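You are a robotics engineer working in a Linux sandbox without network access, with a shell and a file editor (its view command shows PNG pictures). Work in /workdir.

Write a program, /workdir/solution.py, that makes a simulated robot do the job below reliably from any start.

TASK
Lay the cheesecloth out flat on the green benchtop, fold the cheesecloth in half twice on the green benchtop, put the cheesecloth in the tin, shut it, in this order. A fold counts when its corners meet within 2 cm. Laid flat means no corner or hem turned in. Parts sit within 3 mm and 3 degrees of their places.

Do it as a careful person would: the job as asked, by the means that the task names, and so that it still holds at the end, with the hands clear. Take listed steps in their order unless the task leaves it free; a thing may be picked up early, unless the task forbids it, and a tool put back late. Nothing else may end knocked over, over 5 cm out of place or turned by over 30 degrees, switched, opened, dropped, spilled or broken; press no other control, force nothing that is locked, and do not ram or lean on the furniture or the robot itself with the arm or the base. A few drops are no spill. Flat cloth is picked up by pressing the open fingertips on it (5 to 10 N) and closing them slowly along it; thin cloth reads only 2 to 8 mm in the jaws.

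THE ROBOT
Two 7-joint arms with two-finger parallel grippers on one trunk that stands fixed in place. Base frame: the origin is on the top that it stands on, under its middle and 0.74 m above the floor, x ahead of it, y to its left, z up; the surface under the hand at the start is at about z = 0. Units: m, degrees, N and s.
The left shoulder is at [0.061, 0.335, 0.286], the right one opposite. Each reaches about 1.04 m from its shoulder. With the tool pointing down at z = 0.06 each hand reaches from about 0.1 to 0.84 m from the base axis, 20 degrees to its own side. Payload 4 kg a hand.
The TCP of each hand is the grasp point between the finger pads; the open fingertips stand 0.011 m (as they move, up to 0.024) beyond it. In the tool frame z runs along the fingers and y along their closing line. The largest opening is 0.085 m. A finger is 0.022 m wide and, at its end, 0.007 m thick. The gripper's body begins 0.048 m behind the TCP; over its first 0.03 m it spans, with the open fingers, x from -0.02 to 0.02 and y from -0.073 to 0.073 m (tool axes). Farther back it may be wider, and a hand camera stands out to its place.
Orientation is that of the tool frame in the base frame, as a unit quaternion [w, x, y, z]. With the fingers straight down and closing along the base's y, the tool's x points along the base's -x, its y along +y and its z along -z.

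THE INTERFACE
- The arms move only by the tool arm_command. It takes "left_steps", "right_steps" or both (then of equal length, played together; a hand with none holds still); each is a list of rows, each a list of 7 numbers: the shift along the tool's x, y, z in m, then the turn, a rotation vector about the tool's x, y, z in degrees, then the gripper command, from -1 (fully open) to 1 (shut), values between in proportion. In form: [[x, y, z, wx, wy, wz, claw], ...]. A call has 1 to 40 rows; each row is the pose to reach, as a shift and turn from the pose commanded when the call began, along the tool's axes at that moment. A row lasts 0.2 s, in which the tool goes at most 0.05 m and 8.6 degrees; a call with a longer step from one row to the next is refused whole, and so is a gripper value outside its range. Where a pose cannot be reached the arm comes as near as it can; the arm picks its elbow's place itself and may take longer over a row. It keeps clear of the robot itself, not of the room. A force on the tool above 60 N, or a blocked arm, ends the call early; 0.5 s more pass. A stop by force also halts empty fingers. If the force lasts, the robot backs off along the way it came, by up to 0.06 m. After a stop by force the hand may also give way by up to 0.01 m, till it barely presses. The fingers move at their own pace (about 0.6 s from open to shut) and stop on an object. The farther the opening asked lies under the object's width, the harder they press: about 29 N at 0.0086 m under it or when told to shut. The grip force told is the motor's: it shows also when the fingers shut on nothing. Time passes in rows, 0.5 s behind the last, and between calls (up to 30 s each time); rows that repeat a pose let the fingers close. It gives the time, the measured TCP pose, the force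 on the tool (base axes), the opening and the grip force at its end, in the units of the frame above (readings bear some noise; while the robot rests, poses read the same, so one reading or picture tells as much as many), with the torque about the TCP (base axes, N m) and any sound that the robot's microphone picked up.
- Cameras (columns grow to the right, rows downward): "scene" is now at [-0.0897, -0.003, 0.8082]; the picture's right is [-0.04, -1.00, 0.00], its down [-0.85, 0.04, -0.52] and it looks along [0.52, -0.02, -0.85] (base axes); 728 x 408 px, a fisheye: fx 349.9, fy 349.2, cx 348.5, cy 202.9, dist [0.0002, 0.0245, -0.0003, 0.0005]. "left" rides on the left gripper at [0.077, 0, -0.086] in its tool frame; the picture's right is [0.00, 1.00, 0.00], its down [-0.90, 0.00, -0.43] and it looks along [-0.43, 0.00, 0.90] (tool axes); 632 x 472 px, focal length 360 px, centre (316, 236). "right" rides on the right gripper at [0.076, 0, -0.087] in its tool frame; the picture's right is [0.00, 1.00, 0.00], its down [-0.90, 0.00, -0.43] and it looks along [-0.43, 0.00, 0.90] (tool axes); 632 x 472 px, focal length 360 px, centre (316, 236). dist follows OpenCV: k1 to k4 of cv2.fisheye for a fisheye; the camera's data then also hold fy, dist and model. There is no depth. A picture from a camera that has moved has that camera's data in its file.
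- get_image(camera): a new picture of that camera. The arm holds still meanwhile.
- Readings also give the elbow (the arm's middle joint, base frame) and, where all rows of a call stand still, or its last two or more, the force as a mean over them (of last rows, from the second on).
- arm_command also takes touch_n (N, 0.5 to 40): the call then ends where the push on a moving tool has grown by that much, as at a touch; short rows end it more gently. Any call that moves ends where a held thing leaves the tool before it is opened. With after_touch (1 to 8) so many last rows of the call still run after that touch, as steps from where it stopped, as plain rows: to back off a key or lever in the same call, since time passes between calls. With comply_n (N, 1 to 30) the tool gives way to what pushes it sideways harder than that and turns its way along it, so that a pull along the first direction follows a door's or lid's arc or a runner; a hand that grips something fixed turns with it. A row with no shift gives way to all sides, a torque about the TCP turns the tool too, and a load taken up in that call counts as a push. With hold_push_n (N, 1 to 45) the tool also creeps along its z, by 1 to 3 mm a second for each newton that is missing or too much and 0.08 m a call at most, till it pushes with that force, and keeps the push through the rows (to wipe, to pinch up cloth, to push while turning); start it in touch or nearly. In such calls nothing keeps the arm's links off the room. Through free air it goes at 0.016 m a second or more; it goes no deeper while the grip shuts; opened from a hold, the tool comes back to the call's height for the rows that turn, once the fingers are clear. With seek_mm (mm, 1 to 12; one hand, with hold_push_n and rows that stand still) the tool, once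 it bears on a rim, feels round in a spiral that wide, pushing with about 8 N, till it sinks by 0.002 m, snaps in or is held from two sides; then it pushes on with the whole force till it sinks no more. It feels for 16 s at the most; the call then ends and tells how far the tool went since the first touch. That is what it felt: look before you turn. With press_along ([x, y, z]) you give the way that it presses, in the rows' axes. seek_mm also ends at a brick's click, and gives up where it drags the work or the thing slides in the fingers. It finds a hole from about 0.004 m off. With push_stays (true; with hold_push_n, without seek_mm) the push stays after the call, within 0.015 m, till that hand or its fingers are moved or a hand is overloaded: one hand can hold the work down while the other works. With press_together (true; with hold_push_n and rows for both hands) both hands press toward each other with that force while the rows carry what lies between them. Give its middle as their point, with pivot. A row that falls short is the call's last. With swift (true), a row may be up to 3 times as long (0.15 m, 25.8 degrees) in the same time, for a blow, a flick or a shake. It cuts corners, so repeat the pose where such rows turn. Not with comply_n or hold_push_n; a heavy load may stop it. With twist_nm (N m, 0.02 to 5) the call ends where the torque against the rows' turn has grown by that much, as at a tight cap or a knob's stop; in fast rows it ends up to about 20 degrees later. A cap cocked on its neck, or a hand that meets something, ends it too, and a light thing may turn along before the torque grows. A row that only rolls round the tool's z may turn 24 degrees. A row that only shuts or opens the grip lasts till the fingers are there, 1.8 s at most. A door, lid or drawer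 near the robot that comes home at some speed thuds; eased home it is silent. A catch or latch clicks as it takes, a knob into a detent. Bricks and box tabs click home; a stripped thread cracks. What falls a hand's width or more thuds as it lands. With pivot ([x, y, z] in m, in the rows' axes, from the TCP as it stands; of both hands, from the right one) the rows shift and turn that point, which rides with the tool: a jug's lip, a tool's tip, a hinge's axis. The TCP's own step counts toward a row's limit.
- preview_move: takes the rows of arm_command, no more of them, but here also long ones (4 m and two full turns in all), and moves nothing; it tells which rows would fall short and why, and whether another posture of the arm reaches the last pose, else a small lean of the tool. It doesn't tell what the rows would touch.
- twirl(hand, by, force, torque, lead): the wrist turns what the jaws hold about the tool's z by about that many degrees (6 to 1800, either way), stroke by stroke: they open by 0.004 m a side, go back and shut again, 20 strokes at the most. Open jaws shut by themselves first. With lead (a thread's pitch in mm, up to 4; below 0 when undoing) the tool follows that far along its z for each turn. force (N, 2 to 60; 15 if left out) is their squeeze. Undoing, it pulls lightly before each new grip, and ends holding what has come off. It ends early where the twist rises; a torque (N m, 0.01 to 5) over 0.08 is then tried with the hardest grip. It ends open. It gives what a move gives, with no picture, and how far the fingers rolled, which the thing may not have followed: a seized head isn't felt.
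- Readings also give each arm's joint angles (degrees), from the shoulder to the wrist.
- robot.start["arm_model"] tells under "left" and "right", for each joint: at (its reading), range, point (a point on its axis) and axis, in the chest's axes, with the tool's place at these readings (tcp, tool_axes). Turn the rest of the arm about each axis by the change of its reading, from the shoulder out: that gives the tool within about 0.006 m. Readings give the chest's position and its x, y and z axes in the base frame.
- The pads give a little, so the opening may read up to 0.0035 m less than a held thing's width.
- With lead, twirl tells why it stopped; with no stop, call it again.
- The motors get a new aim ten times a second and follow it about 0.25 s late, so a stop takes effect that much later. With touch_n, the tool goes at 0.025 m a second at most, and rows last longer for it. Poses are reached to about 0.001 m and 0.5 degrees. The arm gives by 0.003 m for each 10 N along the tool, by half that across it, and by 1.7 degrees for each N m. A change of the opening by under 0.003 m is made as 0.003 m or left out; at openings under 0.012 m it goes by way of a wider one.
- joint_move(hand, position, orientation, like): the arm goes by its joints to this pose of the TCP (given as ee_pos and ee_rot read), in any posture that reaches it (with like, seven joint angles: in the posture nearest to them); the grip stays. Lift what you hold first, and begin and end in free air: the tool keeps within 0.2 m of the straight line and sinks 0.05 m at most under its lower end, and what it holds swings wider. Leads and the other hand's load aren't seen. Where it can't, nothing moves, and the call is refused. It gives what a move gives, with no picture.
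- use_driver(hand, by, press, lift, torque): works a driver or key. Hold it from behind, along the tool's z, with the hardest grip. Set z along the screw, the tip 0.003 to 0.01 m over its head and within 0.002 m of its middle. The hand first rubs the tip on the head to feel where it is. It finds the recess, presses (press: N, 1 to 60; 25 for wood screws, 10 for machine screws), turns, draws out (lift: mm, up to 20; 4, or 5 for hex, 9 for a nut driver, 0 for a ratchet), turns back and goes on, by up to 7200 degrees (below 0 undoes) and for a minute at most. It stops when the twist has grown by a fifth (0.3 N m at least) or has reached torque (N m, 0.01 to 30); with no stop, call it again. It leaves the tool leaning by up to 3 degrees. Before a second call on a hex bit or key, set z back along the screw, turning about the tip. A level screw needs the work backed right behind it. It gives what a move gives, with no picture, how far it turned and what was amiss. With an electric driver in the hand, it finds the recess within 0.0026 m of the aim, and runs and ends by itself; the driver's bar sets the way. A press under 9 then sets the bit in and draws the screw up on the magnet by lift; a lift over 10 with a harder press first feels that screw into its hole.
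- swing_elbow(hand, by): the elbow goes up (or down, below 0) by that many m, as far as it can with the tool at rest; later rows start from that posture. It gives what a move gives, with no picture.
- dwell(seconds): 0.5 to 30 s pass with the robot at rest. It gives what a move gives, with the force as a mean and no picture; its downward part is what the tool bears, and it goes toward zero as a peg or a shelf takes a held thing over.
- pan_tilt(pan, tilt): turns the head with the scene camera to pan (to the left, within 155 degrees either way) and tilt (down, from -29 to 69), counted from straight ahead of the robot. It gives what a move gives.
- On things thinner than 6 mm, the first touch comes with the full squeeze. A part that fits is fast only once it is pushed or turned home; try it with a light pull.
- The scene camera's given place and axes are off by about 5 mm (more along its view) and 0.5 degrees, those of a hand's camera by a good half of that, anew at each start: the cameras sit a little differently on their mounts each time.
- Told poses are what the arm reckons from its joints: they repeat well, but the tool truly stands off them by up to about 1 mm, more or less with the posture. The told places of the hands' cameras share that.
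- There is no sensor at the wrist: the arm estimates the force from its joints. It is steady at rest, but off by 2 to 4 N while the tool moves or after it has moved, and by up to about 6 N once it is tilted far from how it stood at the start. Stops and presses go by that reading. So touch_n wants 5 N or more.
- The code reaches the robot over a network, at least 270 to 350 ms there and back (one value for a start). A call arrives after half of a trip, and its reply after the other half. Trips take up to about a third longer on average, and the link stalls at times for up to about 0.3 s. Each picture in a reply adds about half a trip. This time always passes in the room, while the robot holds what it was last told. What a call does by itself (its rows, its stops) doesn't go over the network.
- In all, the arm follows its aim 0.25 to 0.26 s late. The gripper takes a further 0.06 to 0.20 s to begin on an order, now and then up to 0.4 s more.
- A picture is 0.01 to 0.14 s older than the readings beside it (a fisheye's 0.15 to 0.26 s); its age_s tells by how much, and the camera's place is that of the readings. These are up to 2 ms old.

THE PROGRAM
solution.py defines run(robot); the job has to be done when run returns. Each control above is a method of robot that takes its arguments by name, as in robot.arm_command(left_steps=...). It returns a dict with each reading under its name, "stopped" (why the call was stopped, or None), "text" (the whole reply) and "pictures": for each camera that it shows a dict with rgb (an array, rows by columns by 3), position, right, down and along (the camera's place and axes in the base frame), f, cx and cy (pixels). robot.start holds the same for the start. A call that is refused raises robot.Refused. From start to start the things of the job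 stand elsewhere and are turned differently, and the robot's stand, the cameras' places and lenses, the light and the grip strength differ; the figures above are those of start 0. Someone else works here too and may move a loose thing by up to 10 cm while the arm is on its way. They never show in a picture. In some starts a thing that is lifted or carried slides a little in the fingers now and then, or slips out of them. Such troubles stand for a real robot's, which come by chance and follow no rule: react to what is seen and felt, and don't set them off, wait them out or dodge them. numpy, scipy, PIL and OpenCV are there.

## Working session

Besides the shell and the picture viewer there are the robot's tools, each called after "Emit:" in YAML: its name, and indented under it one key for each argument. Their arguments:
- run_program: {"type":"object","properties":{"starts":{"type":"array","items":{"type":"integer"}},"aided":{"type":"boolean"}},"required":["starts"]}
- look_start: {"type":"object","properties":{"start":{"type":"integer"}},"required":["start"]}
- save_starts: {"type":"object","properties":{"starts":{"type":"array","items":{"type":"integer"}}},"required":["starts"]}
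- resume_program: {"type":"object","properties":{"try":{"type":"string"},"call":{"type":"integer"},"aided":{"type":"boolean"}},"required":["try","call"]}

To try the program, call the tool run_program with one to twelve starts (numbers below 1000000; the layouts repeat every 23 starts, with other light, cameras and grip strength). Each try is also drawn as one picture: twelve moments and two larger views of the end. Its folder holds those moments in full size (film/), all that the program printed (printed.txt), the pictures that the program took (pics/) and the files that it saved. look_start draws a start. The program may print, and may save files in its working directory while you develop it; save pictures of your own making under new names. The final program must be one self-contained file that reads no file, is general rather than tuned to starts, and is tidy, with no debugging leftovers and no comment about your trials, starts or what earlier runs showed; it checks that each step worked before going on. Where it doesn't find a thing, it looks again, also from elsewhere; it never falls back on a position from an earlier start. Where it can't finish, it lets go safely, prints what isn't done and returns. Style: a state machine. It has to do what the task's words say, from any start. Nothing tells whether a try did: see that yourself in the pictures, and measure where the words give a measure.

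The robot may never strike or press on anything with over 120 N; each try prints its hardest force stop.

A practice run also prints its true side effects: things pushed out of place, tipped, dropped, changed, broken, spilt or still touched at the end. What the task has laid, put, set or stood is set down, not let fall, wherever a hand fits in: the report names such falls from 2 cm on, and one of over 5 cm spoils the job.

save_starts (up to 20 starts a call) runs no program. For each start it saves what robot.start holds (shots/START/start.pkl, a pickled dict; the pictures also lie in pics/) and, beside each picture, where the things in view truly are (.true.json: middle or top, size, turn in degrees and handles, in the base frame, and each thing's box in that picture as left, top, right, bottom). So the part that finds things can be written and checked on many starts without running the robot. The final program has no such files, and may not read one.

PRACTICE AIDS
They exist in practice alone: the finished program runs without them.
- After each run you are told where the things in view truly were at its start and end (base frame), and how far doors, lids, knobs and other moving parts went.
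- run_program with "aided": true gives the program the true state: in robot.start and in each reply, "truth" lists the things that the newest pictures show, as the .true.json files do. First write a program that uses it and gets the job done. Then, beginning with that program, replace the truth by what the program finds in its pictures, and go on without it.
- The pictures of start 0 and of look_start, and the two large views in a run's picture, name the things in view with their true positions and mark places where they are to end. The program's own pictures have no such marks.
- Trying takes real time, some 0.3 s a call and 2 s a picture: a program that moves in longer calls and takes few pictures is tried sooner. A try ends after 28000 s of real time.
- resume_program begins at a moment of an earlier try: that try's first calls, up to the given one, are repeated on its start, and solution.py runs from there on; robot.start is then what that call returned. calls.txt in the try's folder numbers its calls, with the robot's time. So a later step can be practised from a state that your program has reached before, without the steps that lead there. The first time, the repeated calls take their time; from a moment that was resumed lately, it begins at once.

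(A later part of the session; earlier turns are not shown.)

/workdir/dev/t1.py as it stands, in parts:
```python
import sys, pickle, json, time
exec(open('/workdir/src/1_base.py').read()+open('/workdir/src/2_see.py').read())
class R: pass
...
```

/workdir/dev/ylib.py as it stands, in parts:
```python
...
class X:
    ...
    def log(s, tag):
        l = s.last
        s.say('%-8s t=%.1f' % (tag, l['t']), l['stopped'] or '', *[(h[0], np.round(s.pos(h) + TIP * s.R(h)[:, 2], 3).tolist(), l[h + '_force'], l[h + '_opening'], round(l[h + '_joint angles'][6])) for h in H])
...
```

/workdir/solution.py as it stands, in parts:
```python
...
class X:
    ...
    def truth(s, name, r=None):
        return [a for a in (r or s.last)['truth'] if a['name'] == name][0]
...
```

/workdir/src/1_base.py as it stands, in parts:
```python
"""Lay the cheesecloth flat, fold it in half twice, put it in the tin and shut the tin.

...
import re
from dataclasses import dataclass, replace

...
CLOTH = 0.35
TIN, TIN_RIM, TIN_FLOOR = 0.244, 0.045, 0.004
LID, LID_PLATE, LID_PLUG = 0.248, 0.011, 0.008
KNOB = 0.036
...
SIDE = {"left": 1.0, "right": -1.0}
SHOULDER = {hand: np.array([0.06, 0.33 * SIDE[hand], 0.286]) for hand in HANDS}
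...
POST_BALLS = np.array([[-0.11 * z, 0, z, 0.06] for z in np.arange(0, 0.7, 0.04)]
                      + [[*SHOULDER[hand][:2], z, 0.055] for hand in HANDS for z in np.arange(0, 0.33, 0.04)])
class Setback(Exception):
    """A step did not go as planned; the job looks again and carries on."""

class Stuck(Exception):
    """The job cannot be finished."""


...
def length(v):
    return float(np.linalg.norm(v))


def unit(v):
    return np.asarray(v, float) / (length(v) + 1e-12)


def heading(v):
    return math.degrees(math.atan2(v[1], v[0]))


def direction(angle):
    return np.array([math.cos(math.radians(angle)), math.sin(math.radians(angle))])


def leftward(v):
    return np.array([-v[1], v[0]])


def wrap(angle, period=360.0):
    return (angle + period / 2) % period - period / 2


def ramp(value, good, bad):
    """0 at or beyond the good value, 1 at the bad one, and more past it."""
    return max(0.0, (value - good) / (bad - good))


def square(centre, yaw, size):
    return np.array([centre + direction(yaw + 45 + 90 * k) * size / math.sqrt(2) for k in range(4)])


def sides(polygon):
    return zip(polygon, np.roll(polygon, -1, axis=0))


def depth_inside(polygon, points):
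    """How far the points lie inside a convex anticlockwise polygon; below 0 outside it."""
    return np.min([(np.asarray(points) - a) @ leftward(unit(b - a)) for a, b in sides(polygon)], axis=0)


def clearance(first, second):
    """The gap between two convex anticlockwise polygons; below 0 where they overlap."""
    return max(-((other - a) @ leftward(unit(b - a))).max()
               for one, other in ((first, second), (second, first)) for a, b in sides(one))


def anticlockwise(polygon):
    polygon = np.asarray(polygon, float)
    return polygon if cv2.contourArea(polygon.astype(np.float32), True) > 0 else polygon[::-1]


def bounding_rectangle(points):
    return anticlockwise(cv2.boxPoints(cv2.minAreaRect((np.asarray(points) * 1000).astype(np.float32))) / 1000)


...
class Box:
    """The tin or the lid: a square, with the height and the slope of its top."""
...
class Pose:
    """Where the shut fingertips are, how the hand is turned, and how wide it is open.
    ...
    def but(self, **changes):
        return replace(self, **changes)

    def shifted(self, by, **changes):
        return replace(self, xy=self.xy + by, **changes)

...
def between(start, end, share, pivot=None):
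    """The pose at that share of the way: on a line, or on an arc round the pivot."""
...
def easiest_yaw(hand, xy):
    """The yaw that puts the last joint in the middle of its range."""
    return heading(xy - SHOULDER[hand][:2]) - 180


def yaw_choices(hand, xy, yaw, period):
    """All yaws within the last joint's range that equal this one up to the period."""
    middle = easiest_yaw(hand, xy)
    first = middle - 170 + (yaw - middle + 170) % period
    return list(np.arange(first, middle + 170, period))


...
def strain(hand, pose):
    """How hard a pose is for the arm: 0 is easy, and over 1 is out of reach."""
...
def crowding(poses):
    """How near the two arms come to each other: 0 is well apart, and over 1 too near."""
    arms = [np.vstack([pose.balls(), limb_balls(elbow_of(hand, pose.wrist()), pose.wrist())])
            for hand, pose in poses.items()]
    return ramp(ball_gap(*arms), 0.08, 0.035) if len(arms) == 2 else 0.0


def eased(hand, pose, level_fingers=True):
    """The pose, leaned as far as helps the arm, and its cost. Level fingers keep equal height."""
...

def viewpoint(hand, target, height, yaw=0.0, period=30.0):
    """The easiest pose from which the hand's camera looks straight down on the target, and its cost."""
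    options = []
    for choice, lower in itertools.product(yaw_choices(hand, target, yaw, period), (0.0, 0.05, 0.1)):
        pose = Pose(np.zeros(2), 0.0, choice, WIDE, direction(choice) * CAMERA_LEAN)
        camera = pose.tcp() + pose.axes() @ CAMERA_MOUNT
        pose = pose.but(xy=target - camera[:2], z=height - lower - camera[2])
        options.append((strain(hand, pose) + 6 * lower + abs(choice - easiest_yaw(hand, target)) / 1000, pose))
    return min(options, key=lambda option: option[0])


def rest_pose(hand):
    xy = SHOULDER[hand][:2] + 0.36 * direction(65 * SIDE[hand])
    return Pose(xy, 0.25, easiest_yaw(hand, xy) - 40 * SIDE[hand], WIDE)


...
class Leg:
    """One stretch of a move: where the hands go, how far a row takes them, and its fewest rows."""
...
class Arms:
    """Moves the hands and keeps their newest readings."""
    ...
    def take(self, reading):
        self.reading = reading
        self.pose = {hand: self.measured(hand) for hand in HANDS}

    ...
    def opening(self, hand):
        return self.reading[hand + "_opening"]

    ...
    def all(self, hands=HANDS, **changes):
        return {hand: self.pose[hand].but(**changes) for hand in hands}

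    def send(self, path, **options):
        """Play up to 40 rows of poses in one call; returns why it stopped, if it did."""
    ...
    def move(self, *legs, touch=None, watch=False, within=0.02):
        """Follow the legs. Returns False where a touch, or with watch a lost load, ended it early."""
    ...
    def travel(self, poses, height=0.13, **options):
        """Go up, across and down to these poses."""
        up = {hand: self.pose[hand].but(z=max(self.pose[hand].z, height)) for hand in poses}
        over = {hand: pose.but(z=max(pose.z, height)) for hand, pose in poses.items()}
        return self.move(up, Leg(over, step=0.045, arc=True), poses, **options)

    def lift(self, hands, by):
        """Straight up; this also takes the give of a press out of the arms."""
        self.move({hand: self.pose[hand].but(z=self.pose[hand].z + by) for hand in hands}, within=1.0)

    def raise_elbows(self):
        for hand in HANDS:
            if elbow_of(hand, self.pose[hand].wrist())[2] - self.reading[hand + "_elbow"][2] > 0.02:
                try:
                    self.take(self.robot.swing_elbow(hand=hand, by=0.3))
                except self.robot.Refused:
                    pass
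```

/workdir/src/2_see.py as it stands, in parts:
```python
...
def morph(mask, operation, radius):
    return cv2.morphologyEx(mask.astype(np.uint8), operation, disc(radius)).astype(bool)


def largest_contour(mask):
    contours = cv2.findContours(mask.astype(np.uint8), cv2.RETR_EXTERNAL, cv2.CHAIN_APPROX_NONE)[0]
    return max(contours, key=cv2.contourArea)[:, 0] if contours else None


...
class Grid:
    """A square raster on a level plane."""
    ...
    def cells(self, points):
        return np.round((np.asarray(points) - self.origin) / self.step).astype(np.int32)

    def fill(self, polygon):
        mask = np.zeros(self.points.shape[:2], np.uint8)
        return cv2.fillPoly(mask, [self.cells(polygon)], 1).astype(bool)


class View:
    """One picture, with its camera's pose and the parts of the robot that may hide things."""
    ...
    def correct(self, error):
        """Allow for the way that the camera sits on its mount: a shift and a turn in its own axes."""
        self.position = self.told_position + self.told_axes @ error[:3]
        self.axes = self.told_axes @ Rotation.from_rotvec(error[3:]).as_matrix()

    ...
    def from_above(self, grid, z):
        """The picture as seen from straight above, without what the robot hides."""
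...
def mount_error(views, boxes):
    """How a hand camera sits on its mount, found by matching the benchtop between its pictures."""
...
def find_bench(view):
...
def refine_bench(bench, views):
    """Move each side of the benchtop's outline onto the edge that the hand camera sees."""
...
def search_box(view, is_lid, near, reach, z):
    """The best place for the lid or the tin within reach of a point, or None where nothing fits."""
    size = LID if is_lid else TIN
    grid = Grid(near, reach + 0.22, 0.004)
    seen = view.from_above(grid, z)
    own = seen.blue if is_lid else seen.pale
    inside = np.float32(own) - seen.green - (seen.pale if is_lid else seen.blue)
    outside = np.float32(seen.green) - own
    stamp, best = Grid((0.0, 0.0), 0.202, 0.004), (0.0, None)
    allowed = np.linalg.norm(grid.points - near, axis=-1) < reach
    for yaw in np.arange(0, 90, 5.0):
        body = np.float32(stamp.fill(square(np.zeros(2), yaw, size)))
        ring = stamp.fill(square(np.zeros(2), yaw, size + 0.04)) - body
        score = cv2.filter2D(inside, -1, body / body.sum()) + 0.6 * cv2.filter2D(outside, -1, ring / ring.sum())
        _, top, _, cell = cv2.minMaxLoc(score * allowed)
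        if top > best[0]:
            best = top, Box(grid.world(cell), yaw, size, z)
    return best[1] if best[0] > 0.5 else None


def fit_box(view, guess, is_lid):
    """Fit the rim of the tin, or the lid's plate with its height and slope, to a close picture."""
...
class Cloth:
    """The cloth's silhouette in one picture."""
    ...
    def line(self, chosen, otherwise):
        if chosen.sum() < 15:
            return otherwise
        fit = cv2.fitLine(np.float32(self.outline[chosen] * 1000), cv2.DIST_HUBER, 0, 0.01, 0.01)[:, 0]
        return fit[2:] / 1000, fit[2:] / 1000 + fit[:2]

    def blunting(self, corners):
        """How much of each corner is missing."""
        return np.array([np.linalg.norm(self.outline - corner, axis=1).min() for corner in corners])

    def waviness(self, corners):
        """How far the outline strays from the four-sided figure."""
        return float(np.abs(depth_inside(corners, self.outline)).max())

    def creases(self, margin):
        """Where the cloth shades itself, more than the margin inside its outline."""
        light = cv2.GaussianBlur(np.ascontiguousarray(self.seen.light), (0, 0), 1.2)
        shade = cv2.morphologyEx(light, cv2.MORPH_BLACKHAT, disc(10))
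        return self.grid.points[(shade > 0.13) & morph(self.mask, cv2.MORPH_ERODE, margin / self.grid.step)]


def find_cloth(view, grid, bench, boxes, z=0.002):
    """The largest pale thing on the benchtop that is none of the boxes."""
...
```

View /tmp/m.png

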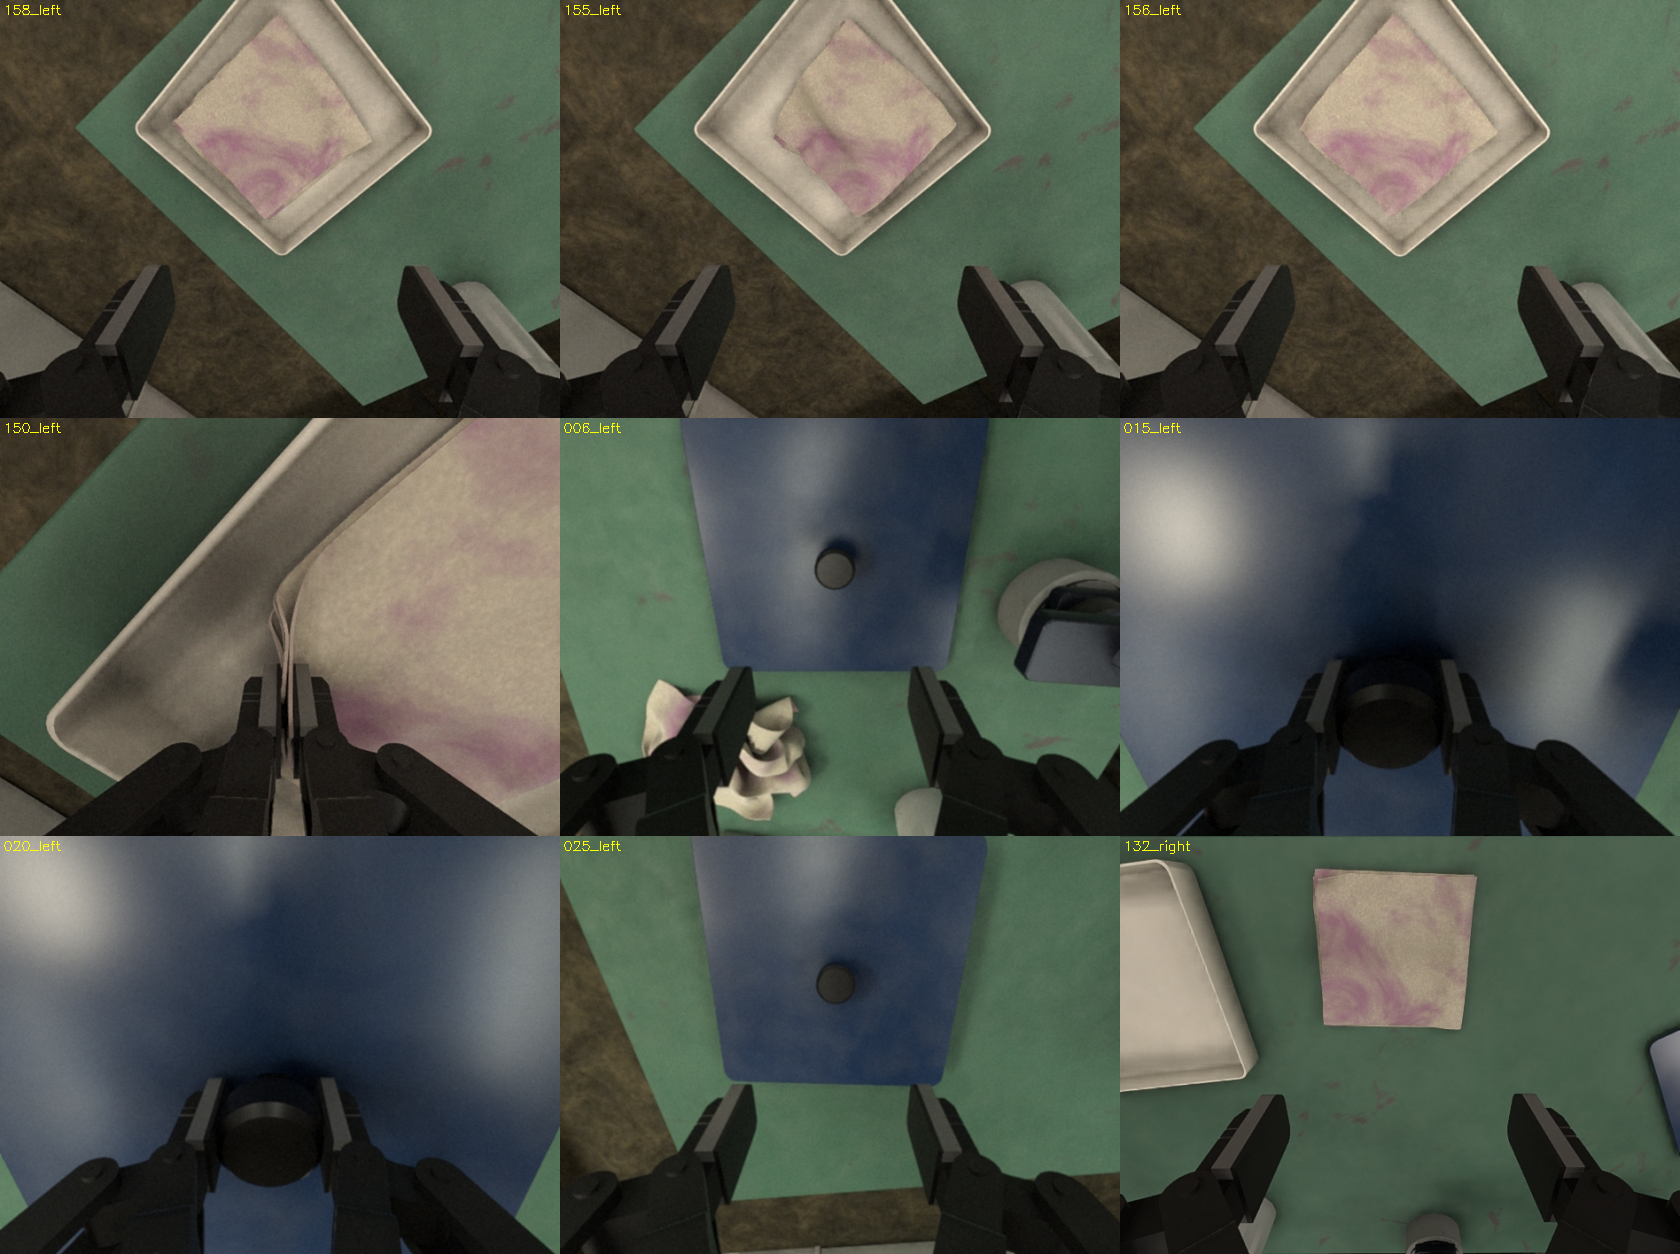

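```bash
cd /workdir; cat runs/025_start157/pics/158_left.json | head -c 600; cat > dev/off.py <<'EOF'
import sys, pickle, json, time, glob
for f in sorted(glob.glob('/workdir/src/[12]_*.py')): exec(compile(open(f).read(),f,'exec'))
def load(path, colour=None, balls=np.zeros((0,4))):
    d=json.load(open(path[:-4]+'.json')); d['rgb']=cv2.imread(path)[...,::-1]
    return View(d,colour,balls,'scene' not in path)
def grey(a,lo,hi): return cv2.cvtColor(np.uint8(np.clip((a-lo)/(hi-lo),0,1)*255),cv2.COLOR_GRAY2BGR)
EOF
cat > dev/t4.py <<'EOF'
exec(open('/workdir/dev/off.py').read())
rows=[]
for p in ['runs/025_start157/pics/158_left.png','runs/026_start157/pics/155_left.png']:
    v=load(p); c=v.colours
    rb=cv2.GaussianBlur(c.not_blue-c.not_red,(0,0),1.5)
    g=np.log(np.float32(v.lens['rgb']).mean(axis=2)+3); tex=np.sqrt(cv2.GaussianBlur((cv2.GaussianBlur(g,(0,0),0.8)-cv2.GaussianBlur(g,(0,0),2))**2,(0,0),3))
    rows.append(np.hstack([grey(rb,0.1,0.4)[:300,100:550],grey(c.not_blue,-0.25,0.05)[:300,100:550],grey(c.not_red,-0.5,-0.2)[:300,100:550],grey(tex,0,0.02)[:300,100:550]]))
cv2.imwrite('/tmp/m.png',np.vstack(rows))
EOF
python3 dev/t4.py
```

```text
{"position": [0.5304, 0.3381, 0.4102], "right": [-0.615, -0.7886, -0.0057], "down": [-0.7124, 0.5524, 0.4328], "along": [-0.3382, 0.2702, -0.9015], "f": 359.8, "cx": 316.0, "cy": 236.0, "age_s": 0.019}
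```

View /tmp/m.png

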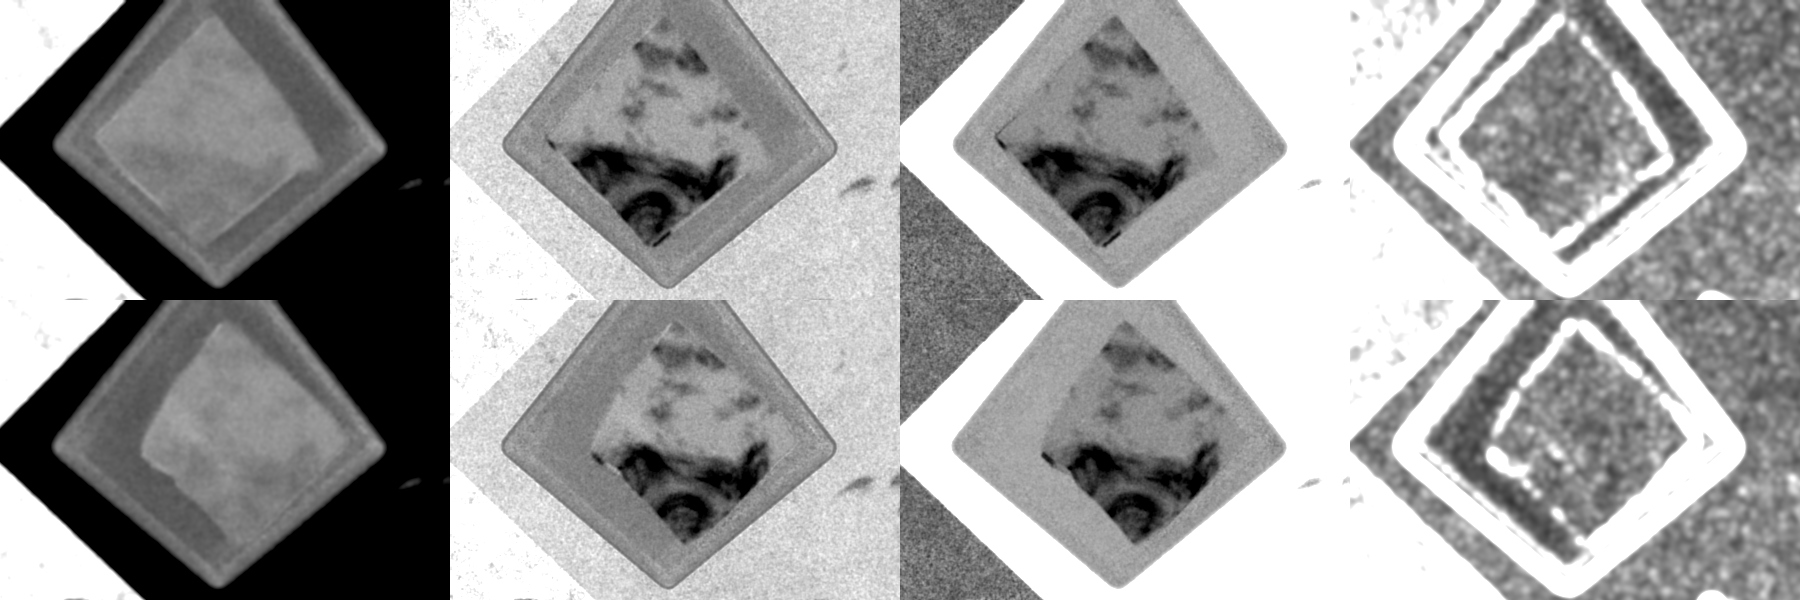

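```bash
cd /workdir; cat dev/e13.py | head -70; for d in runs/02[567]_*; do echo == $d; cat $d/log.txt | cut -c1-260; done
```

```text
def foldB(x, h, K0, F0, K1, F1, frac=0.5, w0=0.045, m=0.006, tilt=3, hgt=0.10, back=0.0, zrel=0.010, iron=True):
    B = w0 - m; u = unit((K1 + F1 - K0 - F0)); e = unit(F0 - K0); n = np.array([-e[1], e[0]]); n *= np.sign(n @ u)
    a = np.linalg.norm(F0 - K0) * frac
    p = K0 + a * e + (w0 / 2 - m) * n; T = K1 + a * unit(F1 - K1) - (B + back) * u
    g = {h: Pose(p, 0.1, easy_yaw(h, (p + T) / 2, heading(e)), w0, -n * tilt)}
    x.go({h: g[h].but(z=0.12)})
    plough(x, g, {h: n}, 1, 14); p = x.at[h].xy
    for _ in range(2):
        x.go({h: x.at[h].but(z=0.015, xy=p + 0.005 * u), 'step': 0.008})
        if not x.last['stopped']: break
    S = x.at[h]
    def at(s, z, **k): return {h: S.but(xy=S.xy + s * (T - S.xy), z=z, lean=np.array(S.lean) * (1 - s)), **k}
    x.go(at(0.2, hgt * 0.7, step=0.02), at(0.5, hgt, step=0.02), at(0.8, hgt * 0.6, step=0.02), at(0.97, 0.025, step=0.02), at(1, zrel, step=0.007), tag='fold')
    x.say('   c', x.corners().tolist())
    x.pic(h)
    x.go({**x.all(g, gap=0.03), 'rows': 2}); x.say('   c', x.corners().tolist())
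    x.go({h: x.at[h].but(xy=T + u * (B + 0.012), z=zrel + 0.001), 'step': 0.008}); x.say('   c', x.corners().tolist())
    if iron: x.go({**x.all(g, z=0.002), 'step': 0.004}, {**x.all(g, z=0.002), 'rows': 2}, tag='iron')
    x.go(x.all(g, z=0.05))
    c = x.corners(); x.say('FOLD2', spread(c), c.tolist())
def transfer(x, h, p, n, B, reach, w0=0.045, tilt=4, diag=False, sweep=0, m=0):
    tin = x.truth('tin'); C = np.array(tin['centre'][:2])
    g = {h: Pose(p, 0.1, easy_yaw(h, p, heading(n) + 90), w0, -n * tilt)}
    x.go({h: g[h].but(z=0.12)}); plough(x, g, {h: n}, 1, 14); p = x.at[h].xy
    for _ in range(2):
        x.go({h: x.at[h].but(z=0.02, xy=p + 0.003 * n), 'step': 0.008})
        if not x.last['stopped']: break
    x.say('   c', x.corners().tolist())
    L = 2 * reach
    x.go({h: x.at[h].but(z=L * 0.6, xy=p + 0.04 * n, lean=(0, 0)), 'step': 0.02}, {h: x.at[h].but(z=L + 0.06, xy=p + 0.1 * n, lean=(0, 0)), 'step': 0.02}, tag='hang')
    x.say('   c', spread(x.corners()), x.corners().tolist()); x.pic('scene')
    turn = (tin['yaw'] + 45 * diag - heading(n) + 45) % 90 - 45
    d = -direction(heading(n) + turn); P = x.at[h].but(yaw=x.at[h].yaw + turn)
    def at(s, z, **k): return {h: P.but(xy=C + s * d, z=z), **k}
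    x.go(at(-reach + 0.01, L + 0.06, step=0.02), at(-reach + 0.01, L + 0.06, rows=3)); x.pic('scene'); x.say('   c', spread(x.corners()), x.corners().tolist())
    x.go(at(-reach + 0.01, L - 0.02, step=0.015), at(-reach + 0.05, L * 0.65, step=0.015), at(0, L * 0.35, step=0.015), at(reach - B - 0.01, 0.03, step=0.015), at(reach - B + 0.01, 0.014, step=0.01), tag='down')
    x.say('   c', spread(x.corners()), x.corners().tolist()); x.pic(h)
    x.go({h: x.at[h].but(gap=0.03), 'rows': 2}); x.say('   open', spread(x.corners()), x.corners().tolist())
    if sweep: x.go({h: x.at[h].but(xy=x.at[h].xy + sweep * d), 'step': 0.008}); x.say('   swept', spread(x.corners()), x.corners().tolist())
    x.go({h: x.at[h].but(z=0.06)})
    pat(x, h, x.corners()[:, :2].mean(0) + (C - x.corners()[:, :2].mean(0)) * 0.12, 0.004)
    x.go({h: Pose(C, 0.3, x.at[h].yaw, 0.085)}); x.pic(h)
    c = x.corners(x.lastpic); x.say('IN', spread(c), c.tolist(), x.truth('cheesecloth', x.lastpic))

def pat(x, h, p, z0=0., gap=0.0):
    P = x.at[h].but(xy=p, gap=gap)
    x.go({h: P.but(z=0.05)}, {h: P.but(z=0.02 + z0), 'step': 0.015}, {h: P.but(z=z0), 'step': 0.007}, {h: P.but(z=z0), 'rows': 2}, tag='pat')
    x.go({h: P.but(z=0.05), 'step': 0.02}); x.say('PAT', spread(x.corners()), x.corners().tolist())
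def main(x):
    v = claim('e13'); x.say('variant', v)
    x.pic('right'); o = np.array(x.truth('cheesecloth', x.lastpic)['corners'])[:, :2]
    pat(x, 'right', np.array([0.595, 0.151]) - [[0.013, 0.01], [0.015, 0.02], [0.013, 0.01]][v], gap=[0, 0.02, 0][v])
    if v == 0: pat(x, 'right', np.array([0.595, 0.151]) - [0.013, 0.025])
    x.go({'right': Pose(np.array([0.37, -0.3]), 0.2, -180, 0.085)})
    r = o[np.argsort(o[:, 1])[:2]]; r = r[np.argsort(r[:, 0])]; e = unit(r[1] - r[0]); n = np.array([-e[1], e[0]])
    if v == 1: n = unit(n + e); transfer(x, 'left', r[0] + n * (0.03 - 0.003), n, 0.045, 0.124, w0=0.06, diag=True)
    else:
        k = o[np.argmax(o.sum(1))]; n = -unit(n + e); w0 = [0.05, 0, 0.06][v]; transfer(x, 'left', k + n * (w0 / 2 - 0.003), n, w0 - 0.005, 0.124, w0=w0, diag=True, sweep=[0.02, 0, 0.02][v])
== runs/025_start157
variant 0
pat      t=230.2  ('l', [0.4, 0.42, 0.25], [0.0, 1.3, 0.8], 0.0393, 19) ('r', [0.582, 0.143, 0.005], [-0.3, -1.1, 8.0], 0.0, -29)
PAT 0.0193 [[0.599, 0.149, 0.005], [0.592, 0.152, 0.005], [0.596, 0.151, 0.001], [0.59, 0.144, 0.018]]
pat      t=234.2  ('l', [0.4, 0.42, 0.25], [0.2, 1.3, 0.7], 0.0393, 19) ('r', [0.583, 0.127, 0.005], [-0.9, -0.9, 8.4], 0.0, -26)
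PAT 0.0191 [[0.599, 0.149, 0.005], [0.592, 0.152, 0.005], [0.596, 0.151, 0.001], [0.591, 0.144, 0.018]]
press    t=247.4  ('l', [0.585, 0.133, -0.002], [-2.6, 5.2, 14.7], 0.0502, 32) ('r', [0.373, -0.3, 0.2], [0.1, -0.5, -0.7], 0.0851, 11)
plough   t=249.3  ('l', [0.569, 0.115, 0.002], [2.8, 3.2, 12.7], 0.004, 31) ('r', [0.373, -0.3, 0.2], [0.1, -0.5, -0.7], 0.0851, 11)
  SHORT left  [0.562 0.113 0.01 ] Pose(xy=array([0.5672738 , 0.11276825]), z=0.02, yaw=-226.30195267257886, gap=0.0, lean=array([2.89196276, 2.76343109])) 
   c [[0.565, 0.113, 0.024], [0.557, 0.121, 0.022], [0.56, 0.118, 0.01], [0.569, 0.109, 0.048]]
hang     t=255.1  ('l', [0.496, 0.046, 0.309], [0.0, 1.4, -1.8], 0.004, 15) ('r', [0.373, -0.3, 0.2], [0.1, -0.6, -0.7], 0.0851, 11)
   c 0.039 [[0.499, 0.045, 0.322], [0.491, 0.054, 0.32], [0.494, 0.051, 0.309], [0.501, 0.041, 0.346]]
   c 0.0392 [[0.404, 0.296, 0.32], [0.395, 0.303, 0.318], [0.399, 0.301, 0.307], [0.407, 0.291, 0.344]]
down     t=267.1  ('l', [0.526, 0.456, 0.015], [0.0, -1.6, 3.7], 0.004, 63) ('r', [0.373, -0.3, 0.2], [0.2, -0.5, -0.6], 0.0851, 11)
   c 0.0392 [[0.528, 0.456, 0.029], [0.519, 0.463, 0.027], [0.523, 0.461, 0.016], [0.531, 0.451, 0.053]]
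   open 0.0482 [[0.536, 0.466, 0.026], [0.527, 0.473, 0.026], [0.54, 0.462, 0.008], [0.532, 0.45, 0.054]]
   swept 0.0413 [[0.548, 0.482, 0.029], [0.536, 0.486, 0.02], [0.543, 0.472, 0.005], [0.543, 0.467, 0.046]]
pat      t=274.8  ('l', [0.537, 0.468, 0.008], [0.1, -0.1, 10.6], 0.0, 65) ('r', [0.373, -0.3, 0.2], [0.3, -0.5, -0.7], 0.0851, 11)
PAT 0.0302 [[0.558, 0.491, 0.009], [0.543, 0.492, 0.01], [0.545, 0.464, 0.005], [0.556, 0.484, 0.023]]
IN 0.0302 [[0.558, 0.491, 0.009], [0.543, 0.492, 0.01], [0.545, 0.464, 0.005], [0.556, 0.484, 0.023]] {'name': 'cheesecloth', 'centre': [0.477, 0.402, 0.008], 'corners': [[0.567, 0.317, 0.006], [0.558, 0.491, 0.009], [0.38, 0.479, 0.005], [0.391, 0.311, 0.018]
== runs/026_start157
variant 1
pat      t=230.2  ('l', [0.4, 0.42, 0.25], [0.0, 1.3, 0.8], 0.0393, 19) ('r', [0.58, 0.133, 0.005], [0.1, -0.7, 8.3], 0.0201, -27)
PAT 0.0193 [[0.599, 0.149, 0.005], [0.592, 0.152, 0.005], [0.596, 0.151, 0.001], [0.59, 0.144, 0.018]]
press    t=243.1  ('l', [0.434, -0.001, -0.004], [-3.6, 2.1, 15.0], 0.0604, -2) ('r', [0.369, -0.299, 0.201], [-1.7, -0.6, 1.1], 0.0848, 10)
plough   t=246.0  ('l', [0.463, 0.021, 0.002], [1.4, 0.5, 16.3], 0.0053, 0) ('r', [0.369, -0.299, 0.201], [-1.7, -0.5, 1.1], 0.0848, 10)
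  SHORT left  [0.46  0.023 0.01 ] Pose(xy=array([0.46469807, 0.02283833]), z=0.02, yaw=-226.30195267257886, gap=0.0, lean=array([-2.89196276, -2.76343109])) 
   c [[0.598, 0.15, 0.005], [0.591, 0.153, 0.005], [0.595, 0.152, 0.001], [0.59, 0.146, 0.018]]
hang     t=251.8  ('l', [0.535, 0.09, 0.308], [-0.3, 1.8, -2.2], 0.004, 18) ('r', [0.369, -0.299, 0.201], [-1.7, -0.6, 1.1], 0.0848, 10)
   c 0.0326 [[0.524, 0.106, 0.116], [0.514, 0.104, 0.117], [0.517, 0.091, 0.109], [0.525, 0.117, 0.127]]
   c 0.0335 [[0.528, 0.488, 0.116], [0.52, 0.484, 0.116], [0.524, 0.472, 0.109], [0.528, 0.5, 0.127]]
down     t=264.9  ('l', [0.415, 0.316, 0.015], [1.4, 2.5, 0.0], 0.004, 38) ('r', [0.369, -0.299, 0.201], [-1.7, -0.6, 1.1], 0.0848, 10)
   c 0.027 [[0.513, 0.462, 0.009], [0.499, 0.463, 0.009], [0.499, 0.453, 0.005], [0.52, 0.453, 0.022]]
   open 0.027 [[0.512, 0.464, 0.009], [0.498, 0.464, 0.009], [0.498, 0.454, 0.005], [0.519, 0.455, 0.022]]
pat      t=271.6  ('l', [0.503, 0.451, 0.007], [0.5, 0.6, 10.0], 0.0, 54) ('r', [0.369, -0.299, 0.201], [-1.5, -0.5, 1.2], 0.0848, 10)
PAT 0.027 [[0.512, 0.464, 0.009], [0.498, 0.464, 0.009], [0.498, 0.454, 0.005], [0.519, 0.455, 0.022]]
IN 0.027 [[0.512, 0.464, 0.009], [0.498, 0.464, 0.009], [0.498, 0.454, 0.005], [0.519, 0.455, 0.022]] {'name': 'cheesecloth', 'centre': [0.456, 0.372, 0.013], 'corners': [[0.559, 0.317, 0.014], [0.512, 0.464, 0.009], [0.36, 0.445, 0.016], [0.389, 0.275, 0.016]
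== runs/027_start157
variant 2
pat      t=230.2  ('l', [0.4, 0.42, 0.25], [0.1, 1.2, 0.9], 0.0393, 19) ('r', [0.582, 0.143, 0.005], [0.0, -0.5, 8.8], 0.0, -28)
PAT 0.019 [[0.599, 0.148, 0.005], [0.592, 0.151, 0.005], [0.596, 0.15, 0.001], [0.59, 0.144, 0.018]]
press    t=241.7  ('l', [0.581, 0.129, -0.004], [-0.5, 2.8, 8.7], 0.0611, 32) ('r', [0.372, -0.3, 0.2], [-0.1, -0.6, 2.1], 0.0851, 12)
plough   t=244.0  ('l', [0.563, 0.109, 0.002], [2.6, 3.0, 14.6], 0.0053, 30) ('r', [0.372, -0.3, 0.2], [-0.2, -0.7, 2.0], 0.0851, 12)
  SHORT left  [0.556 0.106 0.01 ] Pose(xy=array([0.56111434, 0.10660202]), z=0.02, yaw=-226.30195267257886, gap=0.0, lean=array([2.89196276, 2.76343109])) 
   c [[0.558, 0.107, 0.017], [0.55, 0.115, 0.022], [0.554, 0.111, 0.011], [0.555, 0.107, 0.058]]
hang     t=249.8  ('l', [0.491, 0.039, 0.308], [0.5, 0.6, -0.7], 0.0053, 14) ('r', [0.372, -0.3, 0.2], [-0.2, -0.7, 2.1], 0.0851, 12)
   c 0.0474 [[0.493, 0.04, 0.316], [0.485, 0.048, 0.321], [0.489, 0.044, 0.309], [0.487, 0.038, 0.356]]
   c 0.0475 [[0.402, 0.297, 0.314], [0.393, 0.304, 0.319], [0.398, 0.301, 0.308], [0.397, 0.294, 0.355]]
down     t=261.9  ('l', [0.521, 0.448, 0.014], [-0.8, 0.9, 0.7], 0.0053, 64) ('r', [0.372, -0.3, 0.2], [-0.1, -0.7, 2.1], 0.0851, 12)
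   c 0.0474 [[0.522, 0.45, 0.021], [0.513, 0.456, 0.026], [0.518, 0.453, 0.014], [0.517, 0.447, 0.061]]
   open 0.0502 [[0.529, 0.459, 0.023], [0.52, 0.465, 0.027], [0.532, 0.457, 0.011], [0.516, 0.445, 0.057]]
   swept 0.0481 [[0.54, 0.476, 0.023], [0.525, 0.476, 0.023], [0.539, 0.476, 0.005], [0.531, 0.461, 0.05]]
pat      t=269.3  ('l', [0.531, 0.469, 0.008], [0.1, 0.8, 6.5], 0.0, 66) ('r', [0.372, -0.3, 0.2], [-0.1, -0.7, 2.1], 0.0851, 12)
PAT 0.0233 [[0.547, 0.488, 0.005], [0.533, 0.488, 0.009], [0.539, 0.486, 0.005], [0.544, 0.481, 0.027]]
IN 0.0233 [[0.547, 0.488, 0.005], [0.533, 0.488, 0.009], [0.539, 0.486, 0.005], [0.544, 0.481, 0.027]] {'name': 'cheesecloth', 'centre': [0.476, 0.395, 0.01], 'corners': [[0.57, 0.318, 0.006], [0.547, 0.488, 0.005], [0.381, 0.468, 0.014], [0.395, 0.297, 0.016]
```

```bash
cd /workdir; python3 - <<'EOF'
p='src/2_see.py'; s=open(p).read()
s=s.replace("""    own = seen.blue if is_lid else seen.pale
    inside = np.float32(own) - seen.green - (seen.pale if is_lid else seen.blue)
    outside = np.float32(seen.green) - own
""","""    own = seen.blue if is_lid else seen.pale
    inside = np.float32(own) - seen.green - (seen.pale if is_lid else seen.blue)
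    outside = np.float32(seen.green) - own
    seen_at_all = np.float32(seen.valid)
""")
s=s.replace("""        score = cv2.filter2D(inside, -1, body / body.sum()) + 0.6 * cv2.filter2D(outside, -1, ring / ring.sum())
        _, top""","""        body, ring = body / body.sum(), ring / ring.sum()
        score = cv2.filter2D(inside, -1, body) + 0.6 * cv2.filter2D(outside, -1, ring)
        score /= 0.3 + 0.7 * cv2.filter2D(seen_at_all, -1, body)
        _, top""")
s=s.replace("return best[1] if best[0] > 0.5 else None","return best[1] if best[0] > 0.75 else None")
s=s.replace('''    def creases(self, margin):''','''    def shaped(self, long_side, short_side):
        """The corners if the silhouette is a clean rectangle with sides in these ranges, else None."""
        if not self.whole or self.area < 0.9 * long_side[0] * short_side[0]:
            return None
        try:
            corners = self.corners()
        except np.linalg.LinAlgError:
            return None
        lengths = np.array([length(b - a) for a, b in sides(corners)])
        lengths = lengths if lengths[::2].sum() > lengths[1::2].sum() else np.roll(lengths, 1)
        sized = all(low < side < high for side, (low, high) in zip(lengths, (long_side, short_side) * 2))
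        skew = abs(length(corners[0] - corners[2]) - length(corners[1] - corners[3]))
        clean = skew < 0.025 and self.blunting(corners).max() < 0.014 and self.waviness(corners) < 0.013
        return corners if sized and clean else None

    def creases(self, margin):''')
s+='''

def find_cloth_in_tin(view, tin):
    """The cloth on the tin's floor, which it is redder or yellower than."""
    grid = Grid(tin.centre, 0.19, 0.001)
    seen = view.from_above(grid, TIN_FLOOR + 0.005)
    floor = grid.fill(tin.outline(-0.008)) & seen.valid
    warmth = cv2.GaussianBlur(seen.not_blue - 1.2 * seen.not_red, (0, 0), 2)
    levels = np.uint8(np.clip(warmth[floor] * 400, 0, 255))
    low, high = np.percentile(levels, (10, 75))
    contour = largest_contour(morph(floor & (warmth * 400 > (low + high) / 2), cv2.MORPH_OPEN, 6))
    if high - low < 14 or contour is None or cv2.contourArea(contour) * grid.step ** 2 < 0.003:
        return None
    return Cloth(grid, seen, contour)


class Eyes:
    """Takes the pictures and keeps track of the benchtop, the tin and the lid."""

    def __init__(self, robot, arms):
        self.robot, self.arms = robot, arms
        self.bench_colour, self.mount = {}, {}
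        self.bench = self.tin = self.lid = self.hand = None

    def view(self, camera):
        picture = self.robot.get_image(camera=camera)["pictures"][camera]
        balls = np.vstack([POST_BALLS[POST_BALLS[:, 2] < 0.33], *map(self.arms.balls, HANDS)])
        view = View(picture, self.bench_colour.get(camera), balls, camera in HANDS)
        view.correct(self.mount.get(camera, np.zeros(6)))
        self.bench_colour.setdefault(camera, view.bench_colour)
        return view

    def overviews(self):
        """Scene pictures with the arms out of the way, from one direction of the head after another."""
        self.arms.travel({hand: rest_pose(hand) for hand in HANDS}, within=0.1)
        for pan, tilt in ((0, 62), (30, 55), (-30, 55), (0, 45)):
            self.arms.take(self.robot.pan_tilt(pan=pan, tilt=tilt))
            yield self.view("scene")

    def look_down(self, target, height, yaw=0.0, period=30.0, hand=None):
        """A picture from straight above the target, by the calibrated hand if that reaches."""
        options = {each: viewpoint(each, target, height, yaw, period) for each in ([hand] if hand else HANDS)}
        hand = min(options, key=lambda each: options[each][0] - 0.7 * (each == self.hand))
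        self.arms.travel({each: options[each][1] if each == hand else rest_pose(each) for each in HANDS}, within=0.1)
        return self.view(hand)

    def survey(self):
        """Find the benchtop, the tin and the lid in the scene camera's pictures."""
        tin = lid = None
        for view in self.overviews():
            self.bench = find_bench(view) if self.bench is None else self.bench
            if self.bench is not None:
                tin = tin or search_box(view, False, self.bench.mean(axis=0), 0.65, TIN_RIM / 2)
                lid = lid or search_box(view, True, self.bench.mean(axis=0), 0.65, LID_PLATE)
            if tin and lid:
                self.tin, self.lid = replace(tin, z=TIN_RIM), lid
                return
        raise Setback("the benchtop, the tin or the lid is not to be seen")

    def calibrate(self):
        """Learn how the camera of the hand nearest to the tin sits, and where the benchtop ends."""
        hand = self.hand = min(HANDS, key=lambda each: abs(length(self.tin.centre - SHOULDER[each][:2]) - 0.4))
        middle = np.array([0.38, 0.08 * SIDE[hand]])
        easy = easiest_yaw(hand, middle)
        views = [self.look_down(middle + shift, height, easy + turn, 360.0, hand) for shift, height, turn in (
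            ((0.04, 0.0), 0.55, 85 * SIDE[hand]), ((-0.04, 0.0), 0.38, 0.0), ((0.0, 0.08 * SIDE[hand]), 0.5, -85 * SIDE[hand]))]
        self.mount[hand] = mount_error(views, [self.tin, self.lid])
        for view in views:
            view.correct(self.mount[hand])
        self.bench = refine_bench(self.bench, views)

    def measure(self, box, is_lid, hand):
        """The tin or the lid as a close picture shows it, and that picture."""
        for _ in range(3):
            view = self.look_down(box.centre, box.z + 0.42, box.yaw, 90.0, hand)
            found = search_box(view, is_lid, box.centre, 0.14, box.z)
            if found is None:
                break
            aimed, box = length(found.centre - box.centre) < 0.04, found
            fitted = fit_box(view, found, is_lid)
            if fitted and aimed:
                return fitted, view
        raise Lost("the lid is not where it was" if is_lid else "the tin is not where it was")

    def boxes_moved(self, view):
        """Whether bare benchtop shows where the tin or the lid should be."""
        for box in (self.tin, self.lid):
            grid = Grid(box.centre, 0.18, 0.004)
            if view.from_above(grid, box.z).green[grid.fill(box.outline(-0.02))].mean() > 0.04:
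                return True
        return False

    def cloth_in(self, view, centre, reach, step):
        return find_cloth(view, Grid(centre, reach, step), self.bench, [self.tin, self.lid])

    def search_cloth(self):
        """Where the scene camera sees the cloth on the benchtop, or None."""
        for view in self.overviews():
            cloth = self.cloth_in(view, self.bench.mean(axis=0), 0.75, 0.002)
            if cloth and cloth.area > 0.008:
                return cloth
        return None
'''
open(p,'w').write(s)
p='src/1_base.py'; s=open(p).read()
s=s.replace('''class Stuck(Exception):''','''class Lost(Setback):
    """A thing is not where it was last seen."""


class Stuck(Exception):''')
s=s.replace("from dataclasses import dataclass, replace","from collections import Counter\nfrom dataclasses import dataclass, replace")
s=s.replace('''def viewpoint(''','''def easiest(hand, pose, period, level_fingers=True):
    """The eased pose with the best of the yaws that equal this one up to the period, and its cost."""
    return min((eased(hand, pose.but(yaw=yaw), level_fingers) for yaw in yaw_choices(hand, pose.xy, pose.yaw, period)),
               key=lambda option: option[0])


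def viewpoint(''')
open(p,'w').write(s)
EOF
cat > src/3_plan.py <<'EOF'


# ---------------------------------------------------------------- planning

# Laying the hanging cloth down: how far the hands are from their goal, and how high
LAYING = ((0.40, 0.38), (0.345, 0.315), (0.21, 0.14), (0.09, 0.04), (0.02, 0.012), (0.0, 0.006))
BITE, HEM_MARGIN, SIDE_MARGIN = 0.031, 0.006, 0.015


@dataclass
class Pinch:
    """An open hand on the cloth, and the anchor, where its fingers will meet.

    At a hem the outer finger starts beside the cloth and ploughs all layers against the inner
    one. With top_only both fingers start on the cloth and gather its top layer alone.
    """
    pose: Pose
    anchor: np.ndarray
    inward: float
    cost: float
    top_only: bool


def pinches_at(hand, anchor, inward, bite=BITE, top_only=False):
    """The ways in which a hand can pinch at the anchor, closing along the inward heading."""
    way, gap = direction(inward), bite + HEM_MARGIN
    centre, lean = (anchor, 0 * way) if top_only else (anchor - way * gap / 2, -3 * way)
    options = [eased(hand, Pose(centre, 0.0, yaw, gap, lean)) for yaw in yaw_choices(hand, centre, inward + 90, 180)]
    return [Pinch(pose, anchor, inward, cost, top_only) for cost, pose in options]


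def fingers_fit(pinch, eyes):
    """Whether the fingers come down on the benchtop and clear of the tin and the lid."""
    along, across = direction(pinch.inward), leftward(direction(pinch.inward))

    def footprint(half_length, half_width):
        return np.array([pinch.pose.xy + a * half_length * along + b * half_width * across
                         for a, b in ((1, 1), (-1, 1), (-1, -1), (1, -1))])

    half = pinch.pose.gap / 2
    return (depth_inside(eyes.bench, footprint(half + 0.002, 0.003)).min() > 0
            and clearance(footprint(half + 0.028, 0.02 + length(pinch.pose.lean) * 0.0008), eyes.tin.outline()) > 0
            and clearance(footprint(half + 0.015, 0.016), eyes.lid.outline()) > 0)


@dataclass
class Workplace:
    """Where the flat cloth is to lie, the way it is laid, and the run-up that the arms allow."""
    centre: np.ndarray
    yaw: float
    run_up: float = LAYING[0][0]

    def point(self, ahead, left):
        return self.centre + ahead * direction(self.yaw) + left * direction(self.yaw + 90)

    def outline(self):
        return square(self.centre, self.yaw, CLOTH)

    def laying(self, hand, span, yaw, stages=LAYING):
        """The poses in which a hand lays the cloth, holding it that span from the other, with their costs."""
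        spots = [(min(back, self.run_up - max(0.0, CLOTH - BITE - z)), z) for back, z in stages]
        return [eased(hand, Pose(self.point(CLOTH / 2 - BITE - back, SIDE[hand] * span / 2), z, yaw, 0.0), z < 0.1)
                for back, z in spots]

    def reach_costs(self):
        """What it costs the arms to hang the cloth up here and to pinch each of its corners."""
        def cost(hand, ahead, z):
            spot = self.point(ahead, SIDE[hand] * (CLOTH / 2 - SIDE_MARGIN))
            return easiest(hand, Pose(spot, z, self.yaw + 90, 0.0), 180, z < 0.1)[0]
        inset = CLOTH / 2 - BITE / 2
        return [cost(hand, ahead, z) for hand in HANDS
                for ahead, z in ((-inset, 0.0), (inset, 0.0), (CLOTH / 2 - BITE - self.run_up, LAYING[0][1]))]


def choose_workplace(eyes):
    """The place with the most room round it and the easiest reach. The lid may have to make way."""
    places = []
    for x, y, yaw in itertools.product(np.arange(0.28, 0.56, 0.015), np.arange(-0.18, 0.19, 0.02), range(-45, 46, 15)):
        place = Workplace(np.array([x, y]), float(yaw))
        outline = place.outline()
        edge = ramp(depth_inside(eyes.bench, outline).min(), 0.04, 0.012)
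        if edge < 1:
            near_tin = ramp(clearance(outline, eyes.tin.outline()), 0.08, 0.025)
            near_lid = min(ramp(clearance(outline, eyes.lid.outline()), 0.06, 0.03), 1.0)
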